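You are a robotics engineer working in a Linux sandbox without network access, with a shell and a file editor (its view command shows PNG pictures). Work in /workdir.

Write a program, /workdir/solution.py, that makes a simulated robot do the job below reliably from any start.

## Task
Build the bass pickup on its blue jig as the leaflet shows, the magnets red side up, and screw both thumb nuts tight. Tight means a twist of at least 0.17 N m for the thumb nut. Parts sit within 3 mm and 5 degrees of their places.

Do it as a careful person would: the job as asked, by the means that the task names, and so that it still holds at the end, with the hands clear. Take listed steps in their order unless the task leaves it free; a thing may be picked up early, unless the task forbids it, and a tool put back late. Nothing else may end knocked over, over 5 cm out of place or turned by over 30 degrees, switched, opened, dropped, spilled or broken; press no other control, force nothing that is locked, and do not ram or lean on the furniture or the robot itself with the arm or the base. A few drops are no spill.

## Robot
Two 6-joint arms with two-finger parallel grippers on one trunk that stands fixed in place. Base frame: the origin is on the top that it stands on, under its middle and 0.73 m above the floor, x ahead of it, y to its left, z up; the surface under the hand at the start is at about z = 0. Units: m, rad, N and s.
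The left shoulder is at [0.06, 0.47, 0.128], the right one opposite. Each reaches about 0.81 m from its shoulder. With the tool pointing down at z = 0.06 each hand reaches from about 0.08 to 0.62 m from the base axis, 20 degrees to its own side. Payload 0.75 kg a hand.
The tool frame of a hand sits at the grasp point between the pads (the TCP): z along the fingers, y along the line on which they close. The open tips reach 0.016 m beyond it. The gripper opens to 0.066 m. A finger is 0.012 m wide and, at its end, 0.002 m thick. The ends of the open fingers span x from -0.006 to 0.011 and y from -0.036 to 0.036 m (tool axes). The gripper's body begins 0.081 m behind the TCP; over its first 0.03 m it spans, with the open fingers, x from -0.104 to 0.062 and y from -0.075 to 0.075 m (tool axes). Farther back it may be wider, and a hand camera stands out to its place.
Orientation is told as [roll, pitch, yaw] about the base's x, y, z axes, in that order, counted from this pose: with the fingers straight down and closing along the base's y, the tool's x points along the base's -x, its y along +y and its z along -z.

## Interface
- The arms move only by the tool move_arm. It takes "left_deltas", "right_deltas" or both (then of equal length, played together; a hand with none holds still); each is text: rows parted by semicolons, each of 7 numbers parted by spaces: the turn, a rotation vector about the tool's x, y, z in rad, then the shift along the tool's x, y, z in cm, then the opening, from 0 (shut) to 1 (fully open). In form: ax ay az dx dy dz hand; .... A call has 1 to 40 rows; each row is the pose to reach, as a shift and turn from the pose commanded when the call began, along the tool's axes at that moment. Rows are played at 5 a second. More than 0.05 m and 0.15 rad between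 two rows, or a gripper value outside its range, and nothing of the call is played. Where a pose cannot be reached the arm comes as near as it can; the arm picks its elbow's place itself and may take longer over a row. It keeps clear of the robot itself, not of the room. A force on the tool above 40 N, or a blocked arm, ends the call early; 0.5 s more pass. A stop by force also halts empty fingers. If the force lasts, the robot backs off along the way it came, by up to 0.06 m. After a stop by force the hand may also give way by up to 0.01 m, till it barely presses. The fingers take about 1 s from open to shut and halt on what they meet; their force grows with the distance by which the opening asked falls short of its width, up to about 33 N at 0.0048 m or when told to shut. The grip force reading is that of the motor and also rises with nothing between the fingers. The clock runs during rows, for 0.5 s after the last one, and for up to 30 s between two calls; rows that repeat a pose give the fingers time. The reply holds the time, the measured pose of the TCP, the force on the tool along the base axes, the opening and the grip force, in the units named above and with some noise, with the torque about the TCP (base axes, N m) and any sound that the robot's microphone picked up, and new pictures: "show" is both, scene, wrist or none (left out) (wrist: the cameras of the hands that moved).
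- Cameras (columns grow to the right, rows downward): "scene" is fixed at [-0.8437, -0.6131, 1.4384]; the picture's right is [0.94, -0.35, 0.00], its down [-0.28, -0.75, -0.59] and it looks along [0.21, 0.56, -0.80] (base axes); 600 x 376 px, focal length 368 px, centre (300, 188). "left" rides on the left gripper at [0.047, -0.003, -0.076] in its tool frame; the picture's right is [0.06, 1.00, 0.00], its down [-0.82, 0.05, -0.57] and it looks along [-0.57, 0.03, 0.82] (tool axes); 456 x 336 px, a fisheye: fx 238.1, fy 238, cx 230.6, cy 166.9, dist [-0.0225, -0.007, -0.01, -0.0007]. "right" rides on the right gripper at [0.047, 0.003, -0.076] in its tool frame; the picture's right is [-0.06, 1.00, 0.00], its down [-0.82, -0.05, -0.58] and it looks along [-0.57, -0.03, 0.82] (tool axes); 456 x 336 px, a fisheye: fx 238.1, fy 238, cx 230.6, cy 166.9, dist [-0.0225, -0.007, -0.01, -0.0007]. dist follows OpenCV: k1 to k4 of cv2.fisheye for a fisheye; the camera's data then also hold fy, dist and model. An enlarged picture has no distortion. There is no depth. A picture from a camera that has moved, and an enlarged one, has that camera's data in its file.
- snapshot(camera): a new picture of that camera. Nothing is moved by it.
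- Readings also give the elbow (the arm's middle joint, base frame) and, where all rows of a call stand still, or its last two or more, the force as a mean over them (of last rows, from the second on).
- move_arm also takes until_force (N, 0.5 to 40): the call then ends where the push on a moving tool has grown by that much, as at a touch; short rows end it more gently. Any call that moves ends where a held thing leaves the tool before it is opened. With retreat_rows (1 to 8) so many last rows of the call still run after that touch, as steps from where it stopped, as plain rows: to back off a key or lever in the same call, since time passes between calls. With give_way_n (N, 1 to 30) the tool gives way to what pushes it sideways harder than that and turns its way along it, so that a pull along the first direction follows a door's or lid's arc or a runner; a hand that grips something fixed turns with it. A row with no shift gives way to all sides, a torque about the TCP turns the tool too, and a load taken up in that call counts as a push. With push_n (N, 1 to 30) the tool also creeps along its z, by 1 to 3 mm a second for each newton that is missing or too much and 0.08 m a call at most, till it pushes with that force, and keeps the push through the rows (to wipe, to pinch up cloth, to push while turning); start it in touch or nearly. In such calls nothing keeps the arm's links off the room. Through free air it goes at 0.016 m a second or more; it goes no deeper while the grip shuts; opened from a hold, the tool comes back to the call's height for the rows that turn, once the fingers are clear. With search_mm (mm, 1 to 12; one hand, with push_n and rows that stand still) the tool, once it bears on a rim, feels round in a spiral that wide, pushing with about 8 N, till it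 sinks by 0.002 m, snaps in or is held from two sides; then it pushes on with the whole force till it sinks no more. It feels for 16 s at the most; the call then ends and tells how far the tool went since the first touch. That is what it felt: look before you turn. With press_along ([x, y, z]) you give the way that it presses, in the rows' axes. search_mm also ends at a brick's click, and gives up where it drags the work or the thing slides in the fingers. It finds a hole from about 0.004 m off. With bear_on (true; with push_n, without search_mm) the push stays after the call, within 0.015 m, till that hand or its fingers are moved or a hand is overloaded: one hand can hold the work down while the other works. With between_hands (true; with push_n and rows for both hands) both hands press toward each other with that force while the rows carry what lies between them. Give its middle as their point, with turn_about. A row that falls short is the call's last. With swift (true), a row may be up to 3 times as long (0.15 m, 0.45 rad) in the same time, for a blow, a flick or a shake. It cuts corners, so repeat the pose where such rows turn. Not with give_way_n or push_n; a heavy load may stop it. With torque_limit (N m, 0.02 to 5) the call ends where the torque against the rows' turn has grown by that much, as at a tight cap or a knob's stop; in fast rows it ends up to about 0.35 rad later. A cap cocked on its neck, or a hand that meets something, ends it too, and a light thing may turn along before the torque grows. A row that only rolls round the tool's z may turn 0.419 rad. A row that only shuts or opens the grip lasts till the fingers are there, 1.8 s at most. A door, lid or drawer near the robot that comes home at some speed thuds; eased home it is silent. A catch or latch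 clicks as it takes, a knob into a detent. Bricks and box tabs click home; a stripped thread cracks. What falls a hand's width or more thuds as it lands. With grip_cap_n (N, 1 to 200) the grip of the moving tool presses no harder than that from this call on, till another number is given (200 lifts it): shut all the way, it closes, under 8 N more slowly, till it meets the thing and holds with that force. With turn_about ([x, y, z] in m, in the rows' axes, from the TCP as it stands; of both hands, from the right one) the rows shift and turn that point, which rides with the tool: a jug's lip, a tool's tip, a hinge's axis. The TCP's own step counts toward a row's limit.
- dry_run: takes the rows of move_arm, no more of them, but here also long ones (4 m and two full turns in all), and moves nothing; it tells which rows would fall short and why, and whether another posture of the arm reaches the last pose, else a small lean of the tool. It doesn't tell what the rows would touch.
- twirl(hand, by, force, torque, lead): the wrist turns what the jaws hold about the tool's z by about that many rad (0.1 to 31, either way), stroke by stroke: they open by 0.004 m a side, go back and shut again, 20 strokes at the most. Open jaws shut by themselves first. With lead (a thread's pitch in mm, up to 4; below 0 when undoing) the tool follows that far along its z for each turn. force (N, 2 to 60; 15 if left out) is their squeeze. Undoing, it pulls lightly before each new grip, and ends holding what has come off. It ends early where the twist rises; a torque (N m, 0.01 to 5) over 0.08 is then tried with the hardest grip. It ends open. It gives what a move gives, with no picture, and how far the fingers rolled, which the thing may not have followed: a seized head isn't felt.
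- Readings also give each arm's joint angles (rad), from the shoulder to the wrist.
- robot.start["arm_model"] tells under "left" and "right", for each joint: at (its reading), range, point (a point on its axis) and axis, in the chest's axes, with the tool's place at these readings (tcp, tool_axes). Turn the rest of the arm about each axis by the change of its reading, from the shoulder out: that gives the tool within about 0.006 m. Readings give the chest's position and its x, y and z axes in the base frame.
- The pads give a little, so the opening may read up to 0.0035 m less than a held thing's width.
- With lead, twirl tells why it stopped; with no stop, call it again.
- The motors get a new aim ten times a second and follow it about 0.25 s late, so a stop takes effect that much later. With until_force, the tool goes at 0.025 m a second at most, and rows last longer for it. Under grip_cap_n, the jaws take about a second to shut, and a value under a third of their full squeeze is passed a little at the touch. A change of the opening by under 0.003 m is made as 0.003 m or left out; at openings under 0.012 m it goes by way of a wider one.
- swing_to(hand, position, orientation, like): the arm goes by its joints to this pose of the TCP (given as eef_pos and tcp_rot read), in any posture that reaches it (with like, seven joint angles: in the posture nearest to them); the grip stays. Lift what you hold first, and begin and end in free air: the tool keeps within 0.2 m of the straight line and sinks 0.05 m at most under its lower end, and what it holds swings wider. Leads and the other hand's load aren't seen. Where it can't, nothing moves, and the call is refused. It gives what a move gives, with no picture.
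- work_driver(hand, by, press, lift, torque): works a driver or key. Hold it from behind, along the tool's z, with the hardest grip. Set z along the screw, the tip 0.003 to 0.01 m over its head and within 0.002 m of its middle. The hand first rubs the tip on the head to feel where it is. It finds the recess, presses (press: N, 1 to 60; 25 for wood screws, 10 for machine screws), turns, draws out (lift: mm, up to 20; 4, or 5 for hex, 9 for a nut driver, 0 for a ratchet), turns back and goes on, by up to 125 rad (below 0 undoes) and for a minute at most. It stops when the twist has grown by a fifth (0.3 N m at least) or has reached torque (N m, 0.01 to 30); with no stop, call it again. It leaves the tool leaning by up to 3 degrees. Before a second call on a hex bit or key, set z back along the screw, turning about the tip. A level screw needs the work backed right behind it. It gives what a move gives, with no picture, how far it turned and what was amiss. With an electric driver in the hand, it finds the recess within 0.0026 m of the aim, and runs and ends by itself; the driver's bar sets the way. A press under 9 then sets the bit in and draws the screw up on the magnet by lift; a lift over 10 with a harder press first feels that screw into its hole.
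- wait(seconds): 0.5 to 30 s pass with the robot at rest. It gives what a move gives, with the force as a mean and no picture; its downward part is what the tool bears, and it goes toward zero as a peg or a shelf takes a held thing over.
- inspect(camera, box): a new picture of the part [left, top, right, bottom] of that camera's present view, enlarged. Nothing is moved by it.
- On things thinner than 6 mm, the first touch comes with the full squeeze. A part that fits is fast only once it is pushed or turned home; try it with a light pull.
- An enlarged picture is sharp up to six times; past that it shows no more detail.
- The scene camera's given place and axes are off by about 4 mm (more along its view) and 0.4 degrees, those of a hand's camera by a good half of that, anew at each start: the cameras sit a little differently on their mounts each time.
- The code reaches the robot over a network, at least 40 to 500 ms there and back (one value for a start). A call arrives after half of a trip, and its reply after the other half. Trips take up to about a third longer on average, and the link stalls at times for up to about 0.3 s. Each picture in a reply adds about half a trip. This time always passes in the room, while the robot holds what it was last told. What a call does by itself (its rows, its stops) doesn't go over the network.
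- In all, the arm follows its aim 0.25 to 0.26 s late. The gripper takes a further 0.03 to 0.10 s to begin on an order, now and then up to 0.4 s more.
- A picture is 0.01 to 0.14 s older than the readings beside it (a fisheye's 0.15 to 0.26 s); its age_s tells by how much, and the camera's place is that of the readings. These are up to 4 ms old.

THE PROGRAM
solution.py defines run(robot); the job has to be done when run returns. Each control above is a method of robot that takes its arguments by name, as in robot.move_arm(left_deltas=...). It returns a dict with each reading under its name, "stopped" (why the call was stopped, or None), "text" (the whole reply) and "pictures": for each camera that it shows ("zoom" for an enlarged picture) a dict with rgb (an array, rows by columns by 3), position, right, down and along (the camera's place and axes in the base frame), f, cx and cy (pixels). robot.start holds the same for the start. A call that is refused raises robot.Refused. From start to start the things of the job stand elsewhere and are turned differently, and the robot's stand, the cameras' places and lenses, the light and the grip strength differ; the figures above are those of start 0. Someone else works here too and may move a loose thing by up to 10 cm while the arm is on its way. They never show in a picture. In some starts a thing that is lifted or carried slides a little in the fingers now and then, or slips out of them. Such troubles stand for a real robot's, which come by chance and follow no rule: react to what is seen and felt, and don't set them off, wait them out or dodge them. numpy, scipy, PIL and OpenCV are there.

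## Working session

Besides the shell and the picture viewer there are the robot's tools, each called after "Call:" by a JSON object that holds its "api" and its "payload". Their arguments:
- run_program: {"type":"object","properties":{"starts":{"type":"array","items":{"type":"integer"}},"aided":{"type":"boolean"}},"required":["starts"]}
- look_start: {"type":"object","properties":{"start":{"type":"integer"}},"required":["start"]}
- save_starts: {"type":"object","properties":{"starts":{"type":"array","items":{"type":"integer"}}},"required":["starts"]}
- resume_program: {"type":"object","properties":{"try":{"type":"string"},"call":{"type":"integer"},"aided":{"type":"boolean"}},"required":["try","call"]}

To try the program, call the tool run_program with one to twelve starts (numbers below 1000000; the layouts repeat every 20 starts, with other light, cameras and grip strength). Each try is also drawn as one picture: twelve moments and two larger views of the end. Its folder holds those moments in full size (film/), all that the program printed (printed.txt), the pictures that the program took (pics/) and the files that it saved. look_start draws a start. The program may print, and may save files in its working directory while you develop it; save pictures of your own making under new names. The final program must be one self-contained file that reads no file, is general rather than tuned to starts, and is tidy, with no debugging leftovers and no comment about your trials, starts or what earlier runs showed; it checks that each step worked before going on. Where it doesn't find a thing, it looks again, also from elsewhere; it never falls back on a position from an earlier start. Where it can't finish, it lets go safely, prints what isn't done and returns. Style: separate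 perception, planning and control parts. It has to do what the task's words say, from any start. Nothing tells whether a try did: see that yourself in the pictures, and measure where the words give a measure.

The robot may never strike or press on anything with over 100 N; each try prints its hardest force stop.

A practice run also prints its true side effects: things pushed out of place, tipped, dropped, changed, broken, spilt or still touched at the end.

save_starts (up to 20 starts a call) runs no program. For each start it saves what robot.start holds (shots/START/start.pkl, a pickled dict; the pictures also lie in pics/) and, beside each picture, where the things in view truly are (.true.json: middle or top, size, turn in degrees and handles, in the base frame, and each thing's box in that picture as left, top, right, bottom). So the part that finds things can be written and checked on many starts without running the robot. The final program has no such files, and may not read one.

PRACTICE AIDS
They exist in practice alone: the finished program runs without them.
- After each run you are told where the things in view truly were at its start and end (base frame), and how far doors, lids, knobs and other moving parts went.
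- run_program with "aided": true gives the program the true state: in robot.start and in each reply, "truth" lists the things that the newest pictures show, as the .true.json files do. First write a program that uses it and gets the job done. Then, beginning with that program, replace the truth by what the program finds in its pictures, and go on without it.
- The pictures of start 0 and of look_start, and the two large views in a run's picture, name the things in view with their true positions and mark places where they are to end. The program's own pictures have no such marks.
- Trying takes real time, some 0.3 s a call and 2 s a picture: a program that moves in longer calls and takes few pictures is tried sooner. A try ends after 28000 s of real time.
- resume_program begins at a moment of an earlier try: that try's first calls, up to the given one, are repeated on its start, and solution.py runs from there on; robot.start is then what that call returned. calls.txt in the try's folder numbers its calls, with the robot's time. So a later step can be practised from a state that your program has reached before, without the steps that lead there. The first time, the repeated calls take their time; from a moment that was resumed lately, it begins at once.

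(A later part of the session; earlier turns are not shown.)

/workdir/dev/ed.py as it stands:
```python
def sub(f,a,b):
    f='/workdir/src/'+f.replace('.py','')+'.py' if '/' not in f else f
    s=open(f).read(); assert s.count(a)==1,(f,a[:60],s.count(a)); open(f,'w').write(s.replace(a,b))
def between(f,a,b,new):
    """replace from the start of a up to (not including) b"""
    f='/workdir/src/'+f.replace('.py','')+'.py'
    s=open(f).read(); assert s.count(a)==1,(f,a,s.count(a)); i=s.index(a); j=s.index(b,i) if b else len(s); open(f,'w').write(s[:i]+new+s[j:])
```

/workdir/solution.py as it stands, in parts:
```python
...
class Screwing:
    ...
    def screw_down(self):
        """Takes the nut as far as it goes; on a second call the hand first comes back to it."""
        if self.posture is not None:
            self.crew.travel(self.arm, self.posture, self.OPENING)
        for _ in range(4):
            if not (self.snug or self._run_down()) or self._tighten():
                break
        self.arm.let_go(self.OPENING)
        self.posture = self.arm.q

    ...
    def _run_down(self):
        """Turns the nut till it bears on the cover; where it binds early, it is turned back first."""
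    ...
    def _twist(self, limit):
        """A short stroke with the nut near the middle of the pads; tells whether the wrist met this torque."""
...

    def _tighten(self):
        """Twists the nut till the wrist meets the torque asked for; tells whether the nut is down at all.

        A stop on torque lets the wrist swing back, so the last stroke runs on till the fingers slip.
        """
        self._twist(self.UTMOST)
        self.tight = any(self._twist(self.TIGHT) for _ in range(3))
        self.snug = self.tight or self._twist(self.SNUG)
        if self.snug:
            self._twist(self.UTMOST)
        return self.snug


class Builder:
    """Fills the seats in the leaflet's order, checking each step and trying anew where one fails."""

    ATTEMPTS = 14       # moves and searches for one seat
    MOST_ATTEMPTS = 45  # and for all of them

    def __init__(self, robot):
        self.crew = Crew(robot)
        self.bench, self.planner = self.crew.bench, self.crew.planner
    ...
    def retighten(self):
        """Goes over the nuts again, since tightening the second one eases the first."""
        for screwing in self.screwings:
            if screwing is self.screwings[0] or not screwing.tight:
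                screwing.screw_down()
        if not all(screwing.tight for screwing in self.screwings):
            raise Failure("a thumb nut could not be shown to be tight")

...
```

```bash
cd /workdir/dev; python3 - <<'EOF'
from ed import *
sub('70_job','''            if not (self.snug or self._run_down()) or self._tighten():
                break
''','''            if not self.snug and not self._run_down():
                break
            self._tighten()
            if self.snug:
                break
''')
between('70_job','    def _tighten(self):','class Builder:','''    def _tighten(self):
        """Twists the nut and feels whether it is tight, only snug, or still turns freely.

        A stop on torque lets the wrist swing back, so the last strokes run on till the fingers slip.
        """
        self._twist(self.UTMOST)
        met = any(self._twist(self.TIGHT) for _ in range(3))
        self.snug = met or self._twist(self.SNUG)
        self.tight = met or (self.tight and self.snug)
        if self.snug:
            for _ in range(1 if self.tight else 3):
                self._twist(self.UTMOST)


''')
sub('70_job','''        """Goes over the nuts again, since tightening the second one eases the first."""
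        for screwing in self.screwings:
            if screwing is self.screwings[0] or not screwing.tight:
                screwing.screw_down()
''','''        """Goes over the nuts again, since tightening one may ease the other."""
        for screwing in self.screwings:
            screwing.screw_down()
''')
EOF
cd /workdir; python3 build.py final; python3 dev/lint.py; wc solution.py; sed -n 1,450p solution.py
```

```text
unused local spins twins 234
unused local most _stencil 831
unused local errors misses 1062
unused local places misses 1062
unused local top admits 1130
unused local mark _spaced 1550
unused local swing straight 1570
unused local lead dip 1612
unused local facing survey 1806
unused local side _views_around 1821
unused local sunk _sightings 1881
unused local wanted assemble 2286
unknown attrs ['Refused', 'equations', 'inspect', 'move_arm', 'simplices', 'snapshot', 'start', 'swing_to', 'total', 'x']
long lines []
  2459  15259 121157 solution.py
"""Builds the bass pickup on its jig with two soft arms and their hand cameras.

The file has five parts: geometry, part models, perception, planning and control,
followed by the job itself. Poses are 4 x 4 matrices in the base frame, lengths in m.
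"""
import itertools
import time
from collections import Counter
from dataclasses import dataclass, replace
from functools import cached_property, lru_cache, partial

import cv2
import numpy as np
from scipy.optimize import least_squares
from scipy.spatial import ConvexHull
from scipy.spatial.transform import Rotation

cv2.setNumThreads(1)

# ======================================================================================
# Geometry
# ======================================================================================

MM = 1e-3
DEG = np.pi / 180
UP = np.array([0.0, 0.0, 1.0])
TOOL_DOWN = np.diag([-1.0, 1.0, -1.0])


def pose(rotation=None, position=(0, 0, 0)):
    m = np.eye(4)
    if rotation is not None:
        m[:3, :3] = rotation
    m[:3, 3] = position
    return m


def shift(x=0.0, y=0.0, z=0.0):
    return pose(None, (x, y, z))


def turn(rotvec):
    return pose(cv2.Rodrigues(np.array(rotvec, float))[0])


def rot_x(angle):
    return turn((angle, 0, 0))


def rot_y(angle):
    return turn((0, angle, 0))


def rot_z(angle):
    return turn((0, 0, angle))


def inverse(m):
    return pose(m[:3, :3].T, -m[:3, :3].T @ m[:3, 3])


def nudge(six):
    """The pose with this shift and rotation vector."""
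    return pose(turn(six[3:6])[:3, :3], six[:3])


def rotvec_of(m):
    return Rotation.from_matrix(m[:3, :3]).as_rotvec()


def difference(a, b):
    """The shift and rotation vector that lead from a to b, along a's axes."""
    step = inverse(a) @ b
    return np.r_[step[:3, 3], rotvec_of(step)]


def carry(m, points):
    return np.asarray(points) @ m[:3, :3].T + m[:3, 3]


def unit(v):
    return v / (np.linalg.norm(v, axis=-1, keepdims=True) + 1e-12)


def heading(m):
    return np.arctan2(m[1, 0], m[0, 0])


def tilt(m):
    return np.arccos(np.clip(m[2, 2], -1, 1))


def wrap(angle):
    return (angle + np.pi) % (2 * np.pi) - np.pi


def level(m):
    """The upright pose with the same place and heading."""
    return shift(*m[:3, 3]) @ rot_z(heading(m))


def gap(a, b):
    return np.linalg.norm(a[:3, 3] - b[:3, 3])


def raised(m, height):
    return shift(z=height) @ m


def angle_about(axis, a, b):
    """The turn about the axis that takes direction a to direction b."""
    return np.arctan2(axis @ np.cross(a, b), a @ b - (a @ axis) * (b @ axis))

# ======================================================================================
# Part models. A part's origin is the middle of its top face, x runs along its length.
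# ======================================================================================

BOARD_TOP, HOLDER_TOP, JIG_TOP = 12 * MM, 20 * MM, 40 * MM
REST_HEIGHT = 8 * MM
STUD_X, STUD_TOP = 60 * MM, 27 * MM
POLE_X = np.array([-28.5, -9.5, 9.5, 28.5]) * MM
ROW_Y = 11.6 * MM
PEG_X = 39.5 * MM
SLOT_X = 19.5 * MM


def segment(a, b, contrast=0, rim=False, spacing=2 * MM):
    """Edge samples: point, tangent, contrast (1: the face on the left is the brighter one),
    and whether they show only as a rim against what lies behind the part."""
    a, b = np.array(a, float), np.array(b, float)
    count = max(3, round(np.linalg.norm(b - a) / spacing))
    share = (np.arange(count)[:, None] + 0.75) / (count + 0.5)
    return np.c_[a + share * (b - a), np.tile([*unit(b - a), contrast, rim], (count, 1))]


def rectangle(half_x, half_y, z, x=0.0, hole=False, **kind):
    corners = [(x + sx * half_x, sy * half_y, z) for sx, sy in ((-1, -1), (1, -1), (1, 1), (-1, 1))]
    corners = corners[::-1] if hole else corners
    return np.vstack([segment(a, b, **kind) for a, b in zip(corners, corners[1:] + corners[:1])])


def uprights(half_x, half_y, top, bottom, **kind):
    return np.vstack([segment((sx * half_x, sy * half_y, top), (sx * half_x, sy * half_y, bottom), **kind)
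                      for sx in (-1, 1) for sy in (-1, 1)])


def circle(x, y, z, radius, count=16, hole=False, contrast=0, rim=False):
    a = (np.arange(count) + 0.5) * 2 * np.pi / count
    way = -1 if hole else 1
    return np.c_[x + radius * np.cos(a), y + radius * np.sin(a), np.full(count, z),
                 -way * np.sin(a), way * np.cos(a), np.tile([0, contrast, rim], (count, 1))]


def block(half_x, half_y, top, bottom, x=0.0):
    """Corners of a box."""
    return np.array(list(itertools.product((x - half_x, x + half_x), (-half_y, half_y), (top, bottom))))


def drum(radius, top, bottom, x=0.0):
    """Corners of a prism that stands for a cylinder."""
    return np.vstack([circle(x, 0, z, radius)[:, :3] for z in (top, bottom)])


def bounding_planes(corners):
    """Rows (normal, offset) with normal . p + offset <= 0 inside the corners' hull."""
    return np.unique(np.round(ConvexHull(corners).equations, 7), axis=0)


def moved_planes(m, planes):
    return planes @ inverse(m)


def blocked(points, eye, planes, margin):
    """Which points the convex body, grown by the margin, hides from the eye."""
    at_point = points @ planes[:, :3].T + planes[:, 3] - margin
    at_eye = planes[:, :3] @ eye + planes[:, 3] - margin
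    with np.errstate(divide="ignore", invalid="ignore"):
        crossing = at_point / (at_point - at_eye)
    enter = np.where((at_point > 0) & (at_eye <= 0), crossing, 0.0).max(axis=1)
    leave = np.where((at_point <= 0) & (at_eye > 0), crossing, 1.0).min(axis=1)
    return (enter < leave) & ~((at_point > 0) & (at_eye > 0)).any(axis=1)


class Shape:
    """A thing as the cameras see it (edges, round flanks) and as fingers meet it (convex lumps).

    lies: the attitudes in which it is looked for; doubles: turns that leave it looking much the same;
    tips: small topplings and shifts that a first fit may miss; two_faced: it may go in either way up.
    """

    def __init__(self, name, edges, lumps, flanks=(), tone="colour", lies=(np.eye(4),), doubles=(), tips=(),
                 is_round=False, two_faced=False, middle=None):
        self.name = name
        self.edges = np.vstack(edges) if edges else None
        self.flanks = flanks
        self.lumps = lumps
        self.tone = tone
        self.lies, self.doubles, self.tips = lies, doubles, tips
        self.is_round, self.two_faced = is_round, two_faced
        self.solids = [bounding_planes(lump) for lump in lumps]
        self.corners = np.vstack(lumps)
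        self.middle = (self.corners.min(axis=0) + self.corners.max(axis=0)) / 2 if middle is None else np.array(middle)
        self.radius = np.linalg.norm(self.corners - self.middle, axis=1).max()

    def outline(self, eye):
        """The edges that can be seen from the eye, which is given in the part's frame."""
        edges = [self.edges]
        for x, radius, top, bottom in self.flanks:
            towards = eye[:2] - (x, 0)
            spread = np.arccos(min(1.0, radius / (np.linalg.norm(towards) + 1e-9)))
            if spread > 0.3:
                foreshortening = np.linalg.norm(eye - (x, 0, top)) / np.linalg.norm(towards)
                for side in (-1, 1):
                    a = np.arctan2(towards[1], towards[0]) + side * spread
                    px, py = x + radius * np.cos(a), radius * np.sin(a)
                    edges.append(segment((px, py, top), (px, py, bottom), spacing=0.6 * MM * max(2, foreshortening)))
        edges = np.vstack(edges)
        probes = edges[:, :3] + 3 * MM * edges[:, 7:] * unit(edges[:, :3] - eye)
        hidden = np.zeros(len(edges), bool)
        for planes in self.solids:
            hidden |= blocked(probes, eye, planes, -0.08 * MM)
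        return edges[~hidden]

    def turned(self, m, rotation):
        """The pose m after a turn about the part's middle, in its own axes."""
        return m @ shift(*self.middle) @ rotation @ shift(*-self.middle)

    def lowest(self, m):
        return carry(m, self.corners)[:, 2].min()

    def highest(self, m):
        return carry(m, self.corners)[:, 2].max()

    def twins(self, m):
        """The poses that cannot be told from m."""
        spins = np.array([0, np.pi])
        if self.is_round:
            spins = np.arange(24) * 15 * DEG + (np.arctan2(m[2, 1], m[2, 0]) if abs(m[2, 2]) < 0.999 else 0)
        flips = rolls(0, 180) if self.two_faced else rolls(0)
        return np.array([self.turned(m, rot_z(spin) @ flip) for flip in flips for spin in spins])

    def squared(self, m, slack=5 * DEG):
        """The pose m, laid flat on a face if it nearly is."""
        up = m[2, :3]
        flat = np.sign(up) * (np.abs(up) == np.abs(up).max())
        if self.is_round and not flat[2]:
            flat = unit(up * (1, 1, 0))
        if flat @ up < np.cos(slack):
            return m
        return self.turned(m, turn(np.cross(flat, up)))

    @cached_property
    def skin(self):
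        """Points along the lumps' edges, for clearance checks."""
        points = [self.corners, self.middle[None]]
        for lump in self.lumps:
            pairs = {tuple(sorted(pair)) for face in ConvexHull(lump).simplices for pair in itertools.combinations(face, 2)}
            for a, b in pairs:
                points.append(np.linspace(lump[a], lump[b], 2 + int(np.linalg.norm(lump[a] - lump[b]) / (4 * MM))))
        points = np.vstack(points)
        return points[np.unique(np.round(points / (2 * MM)), axis=0, return_index=True)[1]]


@dataclass(eq=False)
class Thing:
    """A shape at a pose. score: the share of its visible edges that the pictures bore out."""
    shape: Shape
    pose: np.ndarray
    score: float = 1.0

    @property
    def middle(self):
        return carry(self.pose, self.shape.middle)


def clearance(a, b):
    """About the gap between two things; below zero where they overlap."""
    apart = np.linalg.norm(a.middle - b.middle) - a.shape.radius - b.shape.radius
    if apart > 15 * MM:
        return apart
    relative = inverse(b.pose) @ a.pose
    return min((points @ planes[:, :3].T + planes[:, 3]).max(axis=1).min()
               for points, solids in ((carry(relative, a.shape.skin), b.shape.solids),
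                                      (carry(inverse(relative), b.shape.skin), a.shape.solids))
               for planes in solids)


def rolls(*degrees):
    return [rot_x(angle * DEG) for angle in degrees]


def pitches(*degrees):
    return [rot_y(angle * DEG) for angle in degrees]


def ear(side):
    """Edges of one of the cover's ears."""
    corners = np.array([(46.9 * side, -10, -13.5), (70 * side, -10, -13.5), (70 * side, 10, -13.5), (46.9 * side, 10, -13.5)])
    return np.vstack([segment(a, b) for a, b in zip(corners * MM, corners[1:] * MM)]
                     + [circle(side * STUD_X, 0, -13.5 * MM, 3.6 * MM, 12, True)])


JIG = Shape(
    "jig",
    [rectangle(85.1 * MM, 45.1 * MM, z * MM, contrast=1, rim=True, spacing=3 * MM) for z in (-2.8, -21.8)]
    + [circle(x, 0, 24.3 * MM, 3.1 * MM, 10, contrast=-1, rim=True) for x in (-STUD_X, STUD_X)],
    [np.vstack([block(85.1 * MM, 45.1 * MM, -2.8 * MM, -21.8 * MM), block(81.6 * MM, 41.6 * MM, 0, 0)])]
    + [drum(3 * MM, STUD_TOP, 0, x) for x in (-STUD_X, STUD_X)],
    [(x, 3.1 * MM, 23 * MM, 14 * MM) for x in (-STUD_X, STUD_X)], tone="blue", middle=(0, 0, 0))

JIG_BLOCK = Shape("jig without its studs", [], JIG.lumps[:1])

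HOLDER = Shape(
    "wooden holder",
    [rectangle(87.5 * MM, 42 * MM, 0, spacing=3 * MM)]
    + [circle(x * MM, y * MM, 0, 5.25 * MM, 16, True, 1) for x in (-67.5, -22.5, 22.5, 67.5) for y in (-25, 25)],
    [block(87.5 * MM, 42 * MM, 0, -8 * MM)])

# How a broad part may lie: flat, or with one side on something.
PROPPED = rolls(0, 18, -18, 34, -34) + pitches(11, -11, 20, -20)

PLATE = Shape(
    "baseplate",
    [rectangle(70 * MM, 25 * MM, 0, spacing=3 * MM)] + [circle(x, 0, 0, 3.35 * MM, 14, True) for x in (-STUD_X, STUD_X)],
    [block(70 * MM, 25 * MM, 0, -1.4 * MM)], lies=PROPPED, tips=rolls(10, -10) + pitches(5, -5), two_faced=True)

FRAME = Shape(
    "spacer frame",
    [rectangle(70 * MM, 25 * MM, 0, contrast=1, spacing=3 * MM)]
    + [circle(x, y, 0, 5.1 * MM, 16, True, 1) for x in POLE_X for y in (-ROW_Y, ROW_Y)]
    + [circle(x, y, 0, 2.2 * MM, 8, True, 1) for x in (-PEG_X, PEG_X) for y in (-ROW_Y, ROW_Y)]
    + [circle(x, 0, 0, 3.25 * MM, 12, True, 1) for x in (-STUD_X, STUD_X)]
    + [rectangle(17.35 * MM, 4.35 * MM, 0, x, True, contrast=1) for x in (-SLOT_X, SLOT_X)],
    [block(70 * MM, 25 * MM, 0, -8 * MM)], lies=PROPPED, tips=PLATE.tips, two_faced=True)

MAGNET = Shape(
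    "bar magnet",
    [rectangle(16.35 * MM, 3.385 * MM, 0, contrast=1, spacing=1.2 * MM)]
    + [rectangle(16.8 * MM, 3.87 * MM, z, rim=True) for z in (-0.2 * MM, -7.8 * MM)],
    [block(16.85 * MM, 3.85 * MM, 0, -7.8 * MM)], doubles=rolls(90, 180, 270), tips=pitches(13, -13))

COIL = Shape(
    "wound coil",
    [rectangle(44 * MM, 11 * MM, z * MM, spacing=3 * MM) for z in (0, -14)]
    + [rectangle(44 * MM, 11 * MM, z * MM, spacing=6 * MM) for z in (-1.5, -12.5)]
    + [rectangle(41.5 * MM, 10 * MM, z * MM, spacing=6 * MM) for z in (-1.5, -12.5)]
    + [uprights(41.5 * MM, 10 * MM, -1.5 * MM, -12.5 * MM)]
    + [circle(x, 0, z, 5.05 * MM, 16, True) for x in POLE_X for z in (0, -14 * MM)]
    + [circle(x, 0, z * MM, r * MM, 10) for x in (-PEG_X, PEG_X) for z, r in ((-17.1, 1.9), (-14.1, 1.95))],
    [block(41.5 * MM, 10 * MM, -1.5 * MM, -12.5 * MM)]
    + [block(44 * MM, 11 * MM, z * MM, (z - 1.5) * MM) for z in (0, -12.5)]
    + [drum(1.9 * MM, -14 * MM, -17.9 * MM, x) for x in (-PEG_X, PEG_X)],
    [(x, 1.9 * MM, -14.3 * MM, -17 * MM) for x in (-PEG_X, PEG_X)],
    lies=rolls(0, 20, -20, 40, -40, 90) + pitches(9, -9), doubles=rolls(180),
    tips=rolls(20, -20) + [shift(x=19 * MM), shift(x=-19 * MM)], middle=(0, 0, -7 * MM))

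POLE = Shape(
    "pole piece",
    [circle(0, 0, z * MM, r * MM, 20) for z, r in ((0, 3.73), (-1.05, 4.72), (-23.95, 4.72), (-25, 3.73))],
    [np.vstack([drum(3.73 * MM, 0, -25 * MM), drum(4.72 * MM, -1.05 * MM, -23.95 * MM)])],
    [(0, 4.72 * MM, -1.5 * MM, -23.5 * MM)], lies=rolls(0, 90), is_round=True, two_faced=True,
    tips=rolls(8, -8) + pitches(8, -8) + [shift(x * MM, y * MM) for x, y in ((3, 0), (-3, 0), (0, 3), (0, -3))])

COVER = Shape(
    "pickup cover",
    [rectangle(46.9 * MM, 25.4 * MM, z, spacing=3 * MM) for z in (0, -16 * MM)]
    + [circle(x, y, 0, 5.5 * MM, 16, True) for x in POLE_X for y in (-ROW_Y, ROW_Y)] + [ear(-1), ear(1)],
    [block(46.9 * MM, 25.4 * MM, 0, -16 * MM), block(70 * MM, 10 * MM, -13.5 * MM, -16 * MM)], lies=PROPPED, tips=PLATE.tips)

NUT = Shape(
    "thumb nut",
    [circle(0, 0, z * MM, 11.8 * MM, 30) for z in (-0.3, -9.5)]
    + [circle(0, 0, z * MM, 3.3 * MM, 16, True) for z in (0, -26)] + [circle(0, 0, -25.7 * MM, 6 * MM, 20)],
    [drum(11.8 * MM, 0, -9.5 * MM), drum(6 * MM, -9.5 * MM, -26 * MM)],
    [(0, 11.8 * MM, -1 * MM, -9 * MM), (0, 6 * MM, -11 * MM, -25 * MM)], lies=rolls(0, 70, 90, 180),
    tips=pitches(20, -20), is_round=True)

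HAND = Shape("hand", [], [block(83 * MM, 75 * MM, -81 * MM, -115 * MM, -21 * MM),
                          block(21 * MM, 25 * MM, -62 * MM, -81 * MM, 50 * MM)])

FINGERTIP = np.array([3.55, 0, 16.0]) * MM      # midway between the fingers' ends, in the tool frame


def tip_gap(a, b):
    """How far apart the fingertips are at these two tool poses."""
    return np.linalg.norm(carry(a, FINGERTIP) - carry(b, FINGERTIP))


def finger_corner(width, side, near, outer, back):
    """A corner of a wedge finger's cross-section, so far back from its end."""
    x = 5.0 * MM + 0.19 * back if near else -5.0 * MM - 0.355 * back
    y = width / 2 - 0.1 * MM + 0.1 * back + outer * (1.7 * MM + 0.375 * back)
    return FINGERTIP + (x, side * y, -back)


def fingers(width):
    """Both fingers at this opening, in the tool frame."""
    return finger_pair(round(width, 4))


@lru_cache(maxsize=512)
def finger_pair(width):
    edges, lumps = [], []
    for side in (-1, 1):
        corner = partial(finger_corner, width, side)
        edges += [segment(corner(1, 0, 0), corner(0, 0, 0), spacing=0.8 * MM),
                  segment(corner(1, 0, 0), corner(1, 1, 0)),
                  segment(corner(0, 0, 0), corner(0, 0, 35 * MM), spacing=1.2 * MM),
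                  segment(corner(1, 1, 0), corner(1, 1, 25 * MM), spacing=1.2 * MM)]
        lumps.append(np.array([corner(*c) for c in itertools.product((0, 1), (0, 1), (0, 75 * MM))]))
    return Shape("fingers", edges, lumps)


@dataclass(eq=False)
class Seat:
    """A part's place on the jig, and how it gets there.

    entry: how high above its place it first meets its guide; catch: how far it has to be in
    before it may be let go; guide: the seat of the part that guides it, or None for the jig;
    thread: how much of the way it has to be screwed; aside: how far to the side it comes down,
    to pass a close neighbour.
    """
    shape: Shape
    offset: np.ndarray
    entry: float
    catch: float
    guide: "Seat" = None
    thread: float = 0.0
    aside: float = 0.0


def leaflet_order():
    plate = Seat(PLATE, shift(z=1.4 * MM), STUD_TOP, 18 * MM)
    frame = Seat(FRAME, shift(z=10.5 * MM), STUD_TOP - 2.5 * MM, 18 * MM)
    magnets = [Seat(MAGNET, shift(x, 0, 10.5 * MM), 8 * MM, 2.5 * MM, frame) for x in (-SLOT_X, SLOT_X)]
    coils = [Seat(COIL, shift(0, y, 24.5 * MM), 4 * MM, 0.5 * MM, frame, aside=0.3 * y) for y in (ROW_Y, -ROW_Y)]
    poles = [Seat(POLE, coil.offset @ shift(x, 0, 3 * MM), 22 * MM, 8 * MM, coil) for x in POLE_X for coil in coils]
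    cover = Seat(COVER, shift(z=26.5 * MM), STUD_TOP - 10.5 * MM, 15 * MM)
    nuts = [Seat(NUT, shift(x, 0, 39 * MM), STUD_TOP - 13 * MM, 0, thread=5.5 * MM) for x in (-STUD_X, STUD_X)]
    return [plate, frame, *magnets, *coils, *poles, cover, *nuts]


SEATS = leaflet_order()


# ======================================================================================
# Perception
# ======================================================================================

def camera_pose(picture):
```

```bash
cd /workdir; sed -n 451,940p solution.py
```

```text
    axes = np.array([picture["right"], picture["down"], picture["along"]]).T
    return pose(Rotation.from_matrix(axes).as_matrix(), picture["position"])


class Lens:
    """Maps points in a camera's frame to pixels: a pinhole, or a fisheye if dist is given."""

    def __init__(self, picture):
        self.focal = picture["f"]
        self.centre = np.array([picture["cx"], picture["cy"]]) - 0.5
        self.dist = picture.get("dist")
        self.size = np.array(picture["rgb"].shape[1::-1])

    def pixels(self, points):
        if self.dist is None:
            return points[..., :2] / np.maximum(points[..., 2:], 1e-3) * self.focal + self.centre
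        radius = np.hypot(points[..., 0], points[..., 1]) + 1e-12
        angle = np.arctan2(radius, points[..., 2])
        bent = angle * np.polyval(np.r_[self.dist[::-1], 1.0], angle ** 2)
        return points[..., :2] * (self.focal * bent / radius)[..., None] + self.centre

    def holds(self, pixels, border=2):
        return ((pixels >= border) & (pixels <= self.size - 1 - border)).all(axis=-1)


def sample(image, pixels):
    grid = pixels.astype(np.float32)
    values = cv2.remap(image, grid[..., 0], grid[..., 1], cv2.INTER_LINEAR, borderMode=cv2.BORDER_REPLICATE)
    return values.reshape(*pixels.shape[:-1], -1)


def grain_of(image, faint):
    """Each pixel's edge direction as (cos 2a, sin 2a), weighted by how clear the edge is."""
    gx, gy = (np.atleast_3d(cv2.Sobel(image, cv2.CV_32F, *d, scale=1 / 8)) for d in ((1, 0), (0, 1)))
    doubled = np.dstack([(gx * gx - gy * gy).sum(axis=2), 2 * (gx * gy).sum(axis=2)])
    return doubled / ((gx * gx + gy * gy).sum(axis=2, keepdims=True) + (2 * faint) ** 2)


class Tones:
    """A picture prepared for finding edges: in all its colours, or by blueness alone."""

    def __init__(self, rgb, tone):
        image = cv2.GaussianBlur(16 * np.sqrt(rgb.astype(np.float32) + 6), (0, 0), 0.7)
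        if tone == "blue":
            image = 200 * (image[..., 2:] - image[..., :1]) / image.mean(axis=2, keepdims=True)
        self.image = image
        self.faint = max(1.2, 1.1 * np.median(np.linalg.norm(image[:, 2:] - image[:, :-2], axis=2)))

    @cached_property
    def grain(self):
        return grain_of(self.image, self.faint)

    @cached_property
    def bold_grain(self):
        return cv2.GaussianBlur(grain_of(self.image, 2.5 * self.faint), (0, 0), 1.0)


class View:
    """A hand camera's picture, with the posture and finger opening it was taken at."""

    def __init__(self, picture, linkage, q, width):
        self.rgb = picture["rgb"]
        self.lens = Lens(picture)
        self.linkage, self.q, self.width = linkage, q, width
        self.tones = lru_cache(partial(Tones, self.rgb))
        self.others = []
        self.locate()

    def locate(self):
        """Places the view by the present calibration."""
        self.tool = self.linkage.true_tool(self.q)
        self.camera = self.tool @ self.linkage.true_mount()
        self.from_base = inverse(self.camera)
        self.eye = self.camera[:3, 3]

    def pixels(self, points):
        return self.lens.pixels(carry(self.from_base, points))

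    def _screens(self):
        return self.others + [Thing(fingers(self.width), self.tool)]

    def sees(self, points, past=None):
        """Which points are in the picture and not behind a finger or another known thing."""
        seen = self.lens.holds(self.pixels(points))
        if not seen.any():
            return seen
        rays = unit(points - self.eye)
        for thing in self._screens():
            middle = thing.middle - self.eye
            if thing.shape is not past and (rays @ middle).max() ** 2 > middle @ middle - thing.shape.radius ** 2:
                for planes in thing.shape.solids:
                    seen &= ~blocked(points, self.eye, moved_planes(thing.pose, planes), 0.4 * MM)
        return seen

    def uncovered(self, but=()):
        """A mask that is 1 away from the picture's border, the fingers and the known things."""
        mask = np.ones(self.rgb.shape[:2], np.uint8)
        for thing in self._screens():
            for lump in thing.shape.lumps:
                points = carry(self.from_base @ thing.pose, lump)
                if thing not in but and points[:, 2].min() > 0.002:
                    cv2.fillConvexPoly(mask, cv2.convexHull(self.lens.pixels(points).round().astype(np.int32)), 0)
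        return cv2.erode(mask, np.ones((9, 9)), borderType=cv2.BORDER_CONSTANT, borderValue=0)

    def laid_flat(self, image, corner, step, size):
        """An image of this enlarged view as it falls on a level square grid, whose rows follow x."""
        grid = np.c_[(0, step, 0, 0), (step, 0, 0, 0), (*corner, 1)]
        lens = np.c_[np.eye(3, 2) * self.lens.focal, (*self.lens.centre, 1)]
        warp = lens @ self.from_base[:3] @ grid
        return cv2.warpPerspective(image, warp, (size, size), flags=cv2.INTER_LINEAR | cv2.WARP_INVERSE_MAP)

    def edges_of(self, shape, m):
        edges = shape.outline(carry(inverse(m), self.eye))
        return edges[self.sees(carry(m, edges[:, :3]), shape if shape.name == "fingers" else None)]

    def trace(self, edges, m):
        """Pixels of the edge samples, and the unit normals that point to their right."""
        at = self.pixels(carry(m, edges[:, :3]))
        along = unit(self.pixels(carry(m, edges[:, :3] + 1e-4 * edges[:, 3:6])) - at)
        return at, np.c_[-along[:, 1], along[:, 0]]

    def snap(self, shape, edges, m, reach):
        """Looks across each edge sample for the picture's edge: pixel, normal, clearness."""
        tones = self.tones(shape.tone)
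        at, normal = self.trace(edges, m)
        along = np.c_[normal[:, 1], -normal[:, 0]]
        offsets = np.arange(-np.ceil(reach) - 1, np.ceil(reach) + 1.1, 0.5)
        lines = at[:, None] + normal[:, None] * offsets[:, None]
        profile = sum(sample(tones.image, lines + k * along[:, None]) for k in (-1, 0, 1)) / 3
        change = (profile[:, 2:] - profile[:, :-2]) / tones.faint
        strength = np.linalg.norm(change, axis=2) * (edges[:, 6:7] * change.sum(axis=2) <= 0)
        before, here, after = strength[:, :-2], strength[:, 1:-1], strength[:, 2:]
        offsets = offsets[2:-2]
        peaks = here * ((here >= after) & (here > before))
        merit = peaks / (peaks + 4) * np.exp(-0.5 * (offsets / (0.7 * reach)) ** 2)
        best = (np.arange(len(edges)), np.argmax(merit, axis=1))
        bend = np.minimum(before[best] - 2 * here[best] + after[best], -1e-6)
        offset = offsets[best[1]] + np.clip(0.25 * (before[best] - after[best]) / bend, -0.25, 0.25)
        return at + normal * offset[:, None], normal, peaks[best]

    def hits(self, shape, edges, m):
        """How well the picture bears out each edge sample, from 0 to 1."""
        at, normal, clearness = self.snap(shape, edges, m, 2.0)
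        miss = ((self.trace(edges, m)[0] - at) * normal).sum(axis=1)
        return np.clip(clearness - 1, 0, 1) * np.exp(-0.5 * (miss / 0.9) ** 2)

    def scale_at(self, point):
        """Pixels per metre at this point."""
        return self.lens.focal / max(0.02, carry(self.from_base, point)[2])


@dataclass(eq=False)
class Sighting(Thing):
    """A thing as fitted to so many edge samples."""
    count: int = 0
    covariance: np.ndarray = None

    def support(self):
        return (self.score - 0.3) * self.count

    def merit(self):
        return self.score * self.count / (self.count + 20)


def fit(views, shape, start, spread, reach=2 * MM, prior=None, shares=(1.0, 0.7, 0.45, 0.25, 0.0)):
    """Pulls a shape onto the pictures' edges. Spread: how far it may be from the prior, per axis."""
    prior = start if prior is None else prior
    spread = np.maximum(spread, 1e-6)
    m = start
    for share in shares:
        found = []
        for view in views:
            edges = view.edges_of(shape, m)
            if len(edges):
                span = np.clip(share * reach * view.scale_at(m[:3, 3]), 2.0, 40.0)
                found.append((view, edges, span, *view.snap(shape, edges, m, span)))
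        if not found:
            return Sighting(shape, m, 0.0, 0, np.diag(spread ** 2))

        def misses(trial):
            return np.concatenate([((view.pixels(carry(trial, edges[:, :3])) - at) * normal).sum(axis=1)
                                   for view, edges, _, at, normal, _ in found])

        clear = np.concatenate([clearness for *_, clearness in found])
        trust = np.clip((clear - 1) / 3, 0, 1)
        softness = np.concatenate([np.full(len(edges), max(0.45, span / 5)) for _, edges, span, *_ in found])
        miss = misses(m)
        slopes = np.array([(misses(m @ nudge(1e-5 * e)) - miss) / 1e-5 for e in np.eye(6)]).T
        away = difference(prior, m)
        step = np.zeros(6)
        for widen in (2.5, 1.5, 1.0, 1.0):
            weights = trust / (1 + ((miss + slopes @ step) / (widen * softness)) ** 2) ** 2 / (3 * softness) ** 2
            covariance = np.linalg.inv(slopes.T @ (weights[:, None] * slopes) + np.diag(spread ** -2.0))
            step = -covariance @ (slopes.T @ (weights * miss) + away / spread ** 2)
        m = m @ nudge(step)
    hits = np.clip(clear - 1, 0, 1) * np.exp(-0.5 * (misses(m) / 0.9) ** 2)
    return Sighting(shape, m, float(hits.mean()), len(hits), covariance)


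def slide(view, shape, poses, span, blur=1.0):
    """Of these poses, each shifted across the picture by up to span, the one that suits it best."""
    scale = view.scale_at(poses[0][:3, 3])
    stride = max(1, int(blur))
    ticks = np.arange(-int(span * scale / stride), int(span * scale / stride) + 1) * stride
    border = ticks[-1] + 1
    grain = cv2.GaussianBlur(view.tones(shape.tone).grain, (0, 0), blur)
    grain = cv2.copyMakeBorder(grain, border, border, border, border, cv2.BORDER_CONSTANT)
    best, best_pose = -np.inf, poses[0]
    for m in poses:
        edges = view.edges_of(shape, m)
        at, normal = view.trace(edges, m)
        merit = np.zeros((len(ticks), len(ticks)), np.float32)
        for (x, y), (nx, ny) in zip(np.round(at).astype(int) + 1, normal):
            patch = grain[y:y + 2 * border - 1:stride, x:x + 2 * border - 1:stride]
            merit += patch @ np.float32([nx * nx - ny * ny, 2 * nx * ny])
        row, column = np.unravel_index(np.argmax(merit), merit.shape)
        if merit[row, column] / (len(edges) + 30) > best:
            best = merit[row, column] / (len(edges) + 30)
            best_pose = shift(*view.camera[:3, :2] @ (ticks[column], ticks[row]) / scale) @ m
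    return best_pose


LOOSE = np.r_[[0.02] * 3, [0.1] * 3]
ROUGH = np.r_[[4 * MM] * 3, [0.15] * 3]
SLACK = np.r_[[1.5 * MM] * 3, [0.01] * 3]
CLOSE = np.r_[[0.7 * MM] * 3, [0.01] * 3]


def acquire(view, shape, rough, span, swing=0.0, axis=UP, spread=LOOSE, blur=2.0):
    """Fits a shape that may be off by this span, and by this swing about an axis."""
    turns = np.linspace(-swing, swing, 1 + 2 * round(swing / 0.035))
    slid = slide(view, shape, [shape.turned(rough, turn(a * axis @ rough[:3, :3])) for a in turns], span, blur)
    reach = np.clip(7 / view.scale_at(slid[:3, 3]), 1.2 * MM, 3 * MM)
    return max((fit([view], shape, fit([view], shape, m, spread, reach).pose, spread, reach / 3) for m in (slid, rough)),
               key=Sighting.support)


def clearly_best(found, rivals):
    """The sighting, unless one of its rivals is clearly better."""
    rival = max(rivals, key=Sighting.merit, default=found)
    return rival if rival.merit() > found.merit() + 0.04 else found


def best_attempt(attempt, shape, m):
    """The sighting that an attempt gives from the pose m; while that is poor, a clearly better one from the shape's tips."""
    def climb(start):
        found = attempt(start)
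        for _ in range(2):
            again = attempt(found.pose) if 0.25 < found.score < 0.8 else found
            if again.merit() < found.merit() + 0.02:
                break
            found = again
        return found

    best = climb(m)
    for _ in range(0 if stands_up(Thing(shape, m)) else 2):
        best = clearly_best(best, (climb(shape.turned(m, tip)) for tip in shape.tips if best.score < 0.8))
        m = best.pose
    return best


def spread_at(m, along, height, tip, swing):
    """Spreads along and about a pose's own axes, from those along and about the base's."""
    return np.sqrt(np.r_[np.square([along, along, height]) @ m[:3, :3] ** 2, np.square([tip, tip, swing]) @ m[:3, :3] ** 2])


def redness(views, m):
    """How red the top of a magnet at this pose shows: 1 to -1 from each view that sees it."""
    points = carry(m, [(x * MM, 0, 0.1 * MM) for x in np.linspace(-14, 14, 15)])
    votes = 0.0
    for view in views:
        seen = view.sees(points)
        if unit(view.eye - m[:3, 3]) @ m[:3, 2] > 0.25 and seen.sum() > 3:
            red, green, blue = np.median(sample(view.rgb, view.pixels(points[seen])[None])[0], axis=0)
            votes += np.clip(8 * (red - max(green, blue)) / (red + 10) - 2.2, -1, 1)
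    return votes


def tint(views, thing):
    """How much brighter (in logarithms) and how much yellower than its surroundings a thing shows."""
    shape, contrasts = thing.shape, []
    for view in views:
        inside, around = (carry(thing.pose, shape.middle + scale * (shape.skin - shape.middle)) for scale in (0.5, 2.5))
        seen = view.sees(inside) & view.sees(around)
        if seen.sum() > 8:
            colours = np.log(sample(view.rgb, view.pixels(np.array([inside[seen], around[seen]]))) + 4.0)
            contrasts.append((1, -1) @ np.median(colours @ np.array([(0, 1, 0), (0, 1, -1)]).T, axis=1))
    return np.median(contrasts, axis=0) if contrasts else np.zeros(2)


def stands_up(thing):
    return thing.shape is POLE and abs(thing.pose[2, 2]) > 0.9


def end_face(view, m):
    """How well the upper end of a standing pole piece shows, or None if it is hidden. Its flanks only mirror the board."""
    m = m if m[2, 2] > 0 else POLE.turned(m, rot_x(np.pi))
    rings = POLE.edges[POLE.edges[:, 2] > -2 * MM]
    if view.sees(carry(m, rings[:, :3])).mean() < 0.8:
        return None
    return view.hits(POLE, rings, m).reshape(2, -1).max(axis=0).mean() - 0.05


def lies_down(thing):
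    return thing.shape is POLE and abs(thing.pose[2, 2]) < 0.5


def sheen(view, poses):
    """For each pose of a lying pole piece, how plainly streaks of light run along it and end with it; nan where hidden."""
    middles, axes = poses[:, :3, :3] @ POLE.middle + poses[:, :3, 3], poses[:, :3, 2]
    along, aside = np.meshgrid(np.array([-17, -15, -10.5, -7, -2.5, 2.5, 7, 10.5, 15, 17]) * MM, np.linspace(-4.5, 4.5, 10) * MM)
    across = unit(np.cross(axes, middles - view.eye))
    pixels = view.pixels(middles[:, None] + along.reshape(-1, 1) * axes[:, None] + aside.reshape(-1, 1) * across[:, None])
    x, y = unit(pixels[:, 9] - pixels[:, 0]).T
    grain = sample(view.tones(POLE.tone).bold_grain, pixels)
    streaks = (grain @ np.c_[y * y - x * x, -2 * x * y][..., None]).reshape(-1, *along.shape)
    body = streaks[..., 2:8].mean(axis=2)
    beyond = np.maximum(np.maximum(streaks[..., :2].mean(axis=2), streaks[..., 8:].mean(axis=2)), 0)
    return np.where(view.sees(middles), (body - beyond).mean(axis=1), np.nan)


def fit_lying(views, m):
    """Places and scores a lying pole piece by its streaks of light, which mislead a fit of its edges alone."""
    def mean(poses):
        values = np.array([sheen(view, poses) for view in views])
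        return np.nansum(values, axis=0) / (np.isfinite(values).sum(axis=0) + 0.2)

    ways = (0, -1, 1)
    moves = np.array(list(itertools.product(ways, ways, ways if len(views) > 1 else [0], ways)))
    for step in (4 * MM, 2.5 * MM, 1.2 * MM):
        poses = np.array([shift(*move[:3]) @ POLE.turned(m, turn(25 * move[3] * m[2, :3])) for move in step * moves])
        values = mean(poses)
        m = poses[np.argmax(values)]
    return replace(fit(views, POLE, m, CLOSE, 0.6 * MM), score=values.max() + 0.25)


def right_way_up(views, found):
    """Of a sighting and its doubles, the one that the views bear out best."""
    shape = found.shape
    starts = [found.pose] + [shape.turned(found.pose, double) for double in shape.doubles]
    if shape is MAGNET:
        return fit(views, shape, max(starts, key=partial(redness, views)), CLOSE, 0.6 * MM)
    return max((fit(views, shape, m, CLOSE, 0.5 * MM) for m in starts), key=Sighting.support)


class Relief:
    """The views' edges, gathered on a stack of level grids. What stands in a grid's plane
    falls on the same cells from every view, so a part's edges can be looked up there."""

    WAYS = 8        # edge directions told apart
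    UNIT = 500      # what one view counts in the whole-number sums

    def __init__(self, views, tone, low, high, cell, supports):
        self.low, self.cell = np.array(low, float), cell
        self.steps = np.array([cell, cell, 2 * cell])
        nx, ny, nz = np.ceil((high - self.low) / self.steps).astype(int) + 1
        total = np.zeros((nz, nx, ny, 3), np.int16)
        for view in views:
            self._gather(view, tone, total, supports)
        angles = 2 * np.pi * np.arange(self.WAYS) / self.WAYS
        self.layers = np.zeros((self.WAYS, nz, nx, ny), np.int8)
        for k, sums in enumerate(total):
            mean = sums[..., :2] / (sums[..., 2:] + np.float32(0.7 * self.UNIT))
            for way, angle in enumerate(angles):
                self.layers[way, k] = mean @ np.float32([np.cos(angle), -np.sin(angle)]) * 60

    def _gather(self, view, tone, total, supports):
        """Lays the view flat on the middle grid, and from there onto the others."""
        middle = self.low[2] + self.steps[2] * len(total) / 2
        origin = view.eye[:2] - 0.3
        lay_flat = partial(view.laid_flat, corner=(*origin, middle), step=self.cell / 2, size=int(1.2 / self.cell))
        tones, open_ground = view.tones(tone), lay_flat(view.uncovered(but=supports))
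        grain = grain_of(lay_flat(tones.image), tones.faint) * open_ground[..., None]
        flat = (self.UNIT * np.dstack([2 * cv2.GaussianBlur(grain, (0, 0), 1.5), open_ground])).astype(np.int16)
        for k, layer in enumerate(total):
            scale = (view.eye[2] - middle) / (view.eye[2] - self.low[2] - k * self.steps[2])
            x0, y0 = (view.eye[:2] + scale * (self.low[:2] - view.eye[:2]) - origin) / (self.cell / 2)
            warp = np.array([[2 * scale, 0, y0], [0, 2 * scale, x0]])
            layer += cv2.warpAffine(flat, warp, layer.shape[1::-1], flags=cv2.INTER_LINEAR | cv2.WARP_INVERSE_MAP)

    def _stencil(self, shape, m):
        """Cells and directions of the edges that show from above; no one direction may outweigh the rest."""
        edges = [shape.outline(carry(inverse(m), UP))]
        if shape.is_round and abs(m[2, 2]) > 0.9:
            edges += [circle(x, 0, z, radius, 12) for x, radius, top, bottom in shape.flanks
                      for z in np.arange(bottom, top - 2 * MM, 5 * MM)]
        edges = np.vstack(edges)
        along = edges[:, 3:6] @ m[:3, :3].T
        ways = np.round(np.arctan2(along[:, 1], along[:, 0]) * self.WAYS / np.pi) % self.WAYS
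        stencil = np.c_[np.round(carry(m, edges[:, :3]) / self.steps), ways][np.abs(along[:, 2]) < 0.7].astype(int)
        stencil = stencil[np.unique(stencil // (2, 2, 1, 2), axis=0, return_index=True)[1]]
        groups = [stencil[stencil[:, 3] == way] for way in range(self.WAYS)]
        most = max(6, len(stencil) // 6)
        return np.vstack([group[::1 + len(group) // most] for group in groups])

    def match(self, shape, attitudes, rise):
        """Places for the shape, best first, with its lowest point up to rise above the lowest grid."""
        pad = int(shape.radius / self.cell) + 2
        depth, nx, ny = self.layers[0].shape
        best, which = np.zeros((nx - 2 * pad, ny - 2 * pad), np.float32), np.zeros((2, nx - 2 * pad, ny - 2 * pad), int)
        poses = [raised(m, -shape.lowest(m)) for m in (attitude @ shift(*-shape.middle) for attitude in attitudes)]
        for index, m in enumerate(poses):
            stencil = self._stencil(shape, m)
            levels = min(int(rise / self.steps[2]) + 1, depth - stencil[:, 2].max())
            merit = np.zeros((levels, *best.shape), np.int16)
            for i, j, k, way in stencil:
                merit += self.layers[way][k:k + levels, pad + i:nx - pad + i, pad + j:ny - pad + j]
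            top = merit.max(axis=0) / np.float32(len(stencil) + 10)
            better = top > best
            best[better], which[0, better], which[1, better] = top[better], index, merit[:, better].argmax(axis=0)
        peaks = np.argwhere((best == cv2.dilate(best, np.ones((7, 7)))) & (best > 0))
        peaks = peaks[np.argsort(-best[tuple(peaks.T)])[:400]]
        return [shift(*self.low + self.steps * (i + pad, j + pad, which[1, i, j])) @ poses[which[0, i, j]] for i, j in peaks]


def attitudes_of(shape, lies, cell):
    """Each way of lying, turned about the upright in steps of about a cell at the shape's ends."""
    count = int(np.pi * shape.radius / (1.6 * cell))
    attitudes = []
    for lie in lies:
        if shape.is_round and abs(lie[2, 2]) > 0.99:
            attitudes.append(lie)
        else:
            halves = 2 if shape is NUT else 1
            attitudes += [rot_z(np.pi * k / count) @ lie for k in range(halves * count)]
    return attitudes


def examine(views, shape, start):
    """Fits a shape to all views that show it; each view is then scored with some slack of its own."""
    views = [view for view in views if len(view.edges_of(shape, start)) > 15]
    if views and lies_down(Thing(shape, start)):
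        return fit_lying(views, start)
    found = fit(views, shape, fit(views, shape, start, ROUGH, 2.5 * MM).pose, ROUGH, 1.2 * MM)
    if shape is MAGNET:
        found = right_way_up(views, found)
    apart = [fit([view], shape, found.pose, SLACK, 1.8 * MM, shares=(1.0, 0.5, 0.0)) for view in views]
    count = sum(sighting.count for sighting in apart)
    score = sum(sighting.score * sighting.count for sighting in apart) / (count + 20)
    if stands_up(found):
        faces = [face for face in map(end_face, views, [sighting.pose for sighting in apart]) if face is not None]
        score = sum(faces) / (len(faces) + 0.3)
    if shape is MAGNET:
        score += 0.15 * np.clip(max(redness(views, found.pose), -3 * tint(views, found)[0]) - 1, -1, 1)
    return Sighting(shape, found.pose, score, count, found.covariance)


def search(views, shape, low, high, count, lies=None, admits=None, supports=()):
    """Sightings, best first, of a shape whose middle is over the box and whose foot is in it.

    admits: tells whether a thing could be at its pose at all; supports: known things that it may lie on.
    """
    cell = float(np.clip(shape.radius / 20, 1.25 * MM, 2.5 * MM))
    lies = shape.lies if lies is None else lies
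    tallest = max(np.ptp(carry(lie, shape.corners)[:, 2]) for lie in lies)
    border = np.array([1, 1, 0]) * (shape.radius + 3 * cell)
    relief = Relief(views, shape.tone, low - border, high + border + UP * tallest, cell, supports)
    starts = (Thing(shape, m) for m in relief.match(shape, attitudes_of(shape, lies, cell), high[2] - low[2]))
    attempt, rank = partial(examine, views, shape), partial(sorted, key=lambda found: -found.score)
    sightings = rank(attempt(start.pose) for start in itertools.islice(filter(admits, starts), count))
    polished = [max(found, best_attempt(attempt, shape, found.pose), key=Sighting.merit) for found in sightings[:3]]
    return rank(polished + sightings[3:])


def free_spots(views, jig):
    """Spots on the board near the jig where the views show no edges."""
    cell = 2 * MM
    x, y = np.meshgrid(np.arange(-0.25, 0.25, cell), np.arange(-0.15, 0.16, cell))
    points = carry(level(jig), np.dstack([x, y, np.full_like(x, BOARD_TOP - jig[2, 3])]))
    edgy, seen = np.zeros((2, *x.shape))
    for view in views:
        pixels, tones = view.pixels(points), view.tones("colour")
        inside = sample(view.uncovered(), pixels)[..., 0] == 1
        edgy += inside * (np.linalg.norm(grain_of(sample(tones.image, pixels), 2 * tones.faint), axis=2) > 0.5)
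        seen += inside
    room = cell * cv2.distanceTransform(np.pad((seen > 1) & (edgy < 0.6 * seen), 1).astype(np.uint8), cv2.DIST_L2, 5)[1:-1, 1:-1]
    return list(points[::10, ::10][room[::10, ::10] > 22 * MM][:, :2])


# ======================================================================================
# The arms' geometry and its calibration
# ======================================================================================

class Linkage:
    """An arm's joints, and how its true pose differs from what the motors read."""

    JOINTS = [0, 1, 3, 4, 5, 6]
    MOST_SWING, MOST_FOLD = 1.32, 2.45      # farther than this, shoulder and elbow near the trunk
    PLAY = np.array([0.015, 0.03, 0.03, 0.1, 0.05, 0.15])       # kept in hand for corrections, rad
    # Joint offsets, camera shift, camera turn, and sag of shoulder, elbow and wrist.
```

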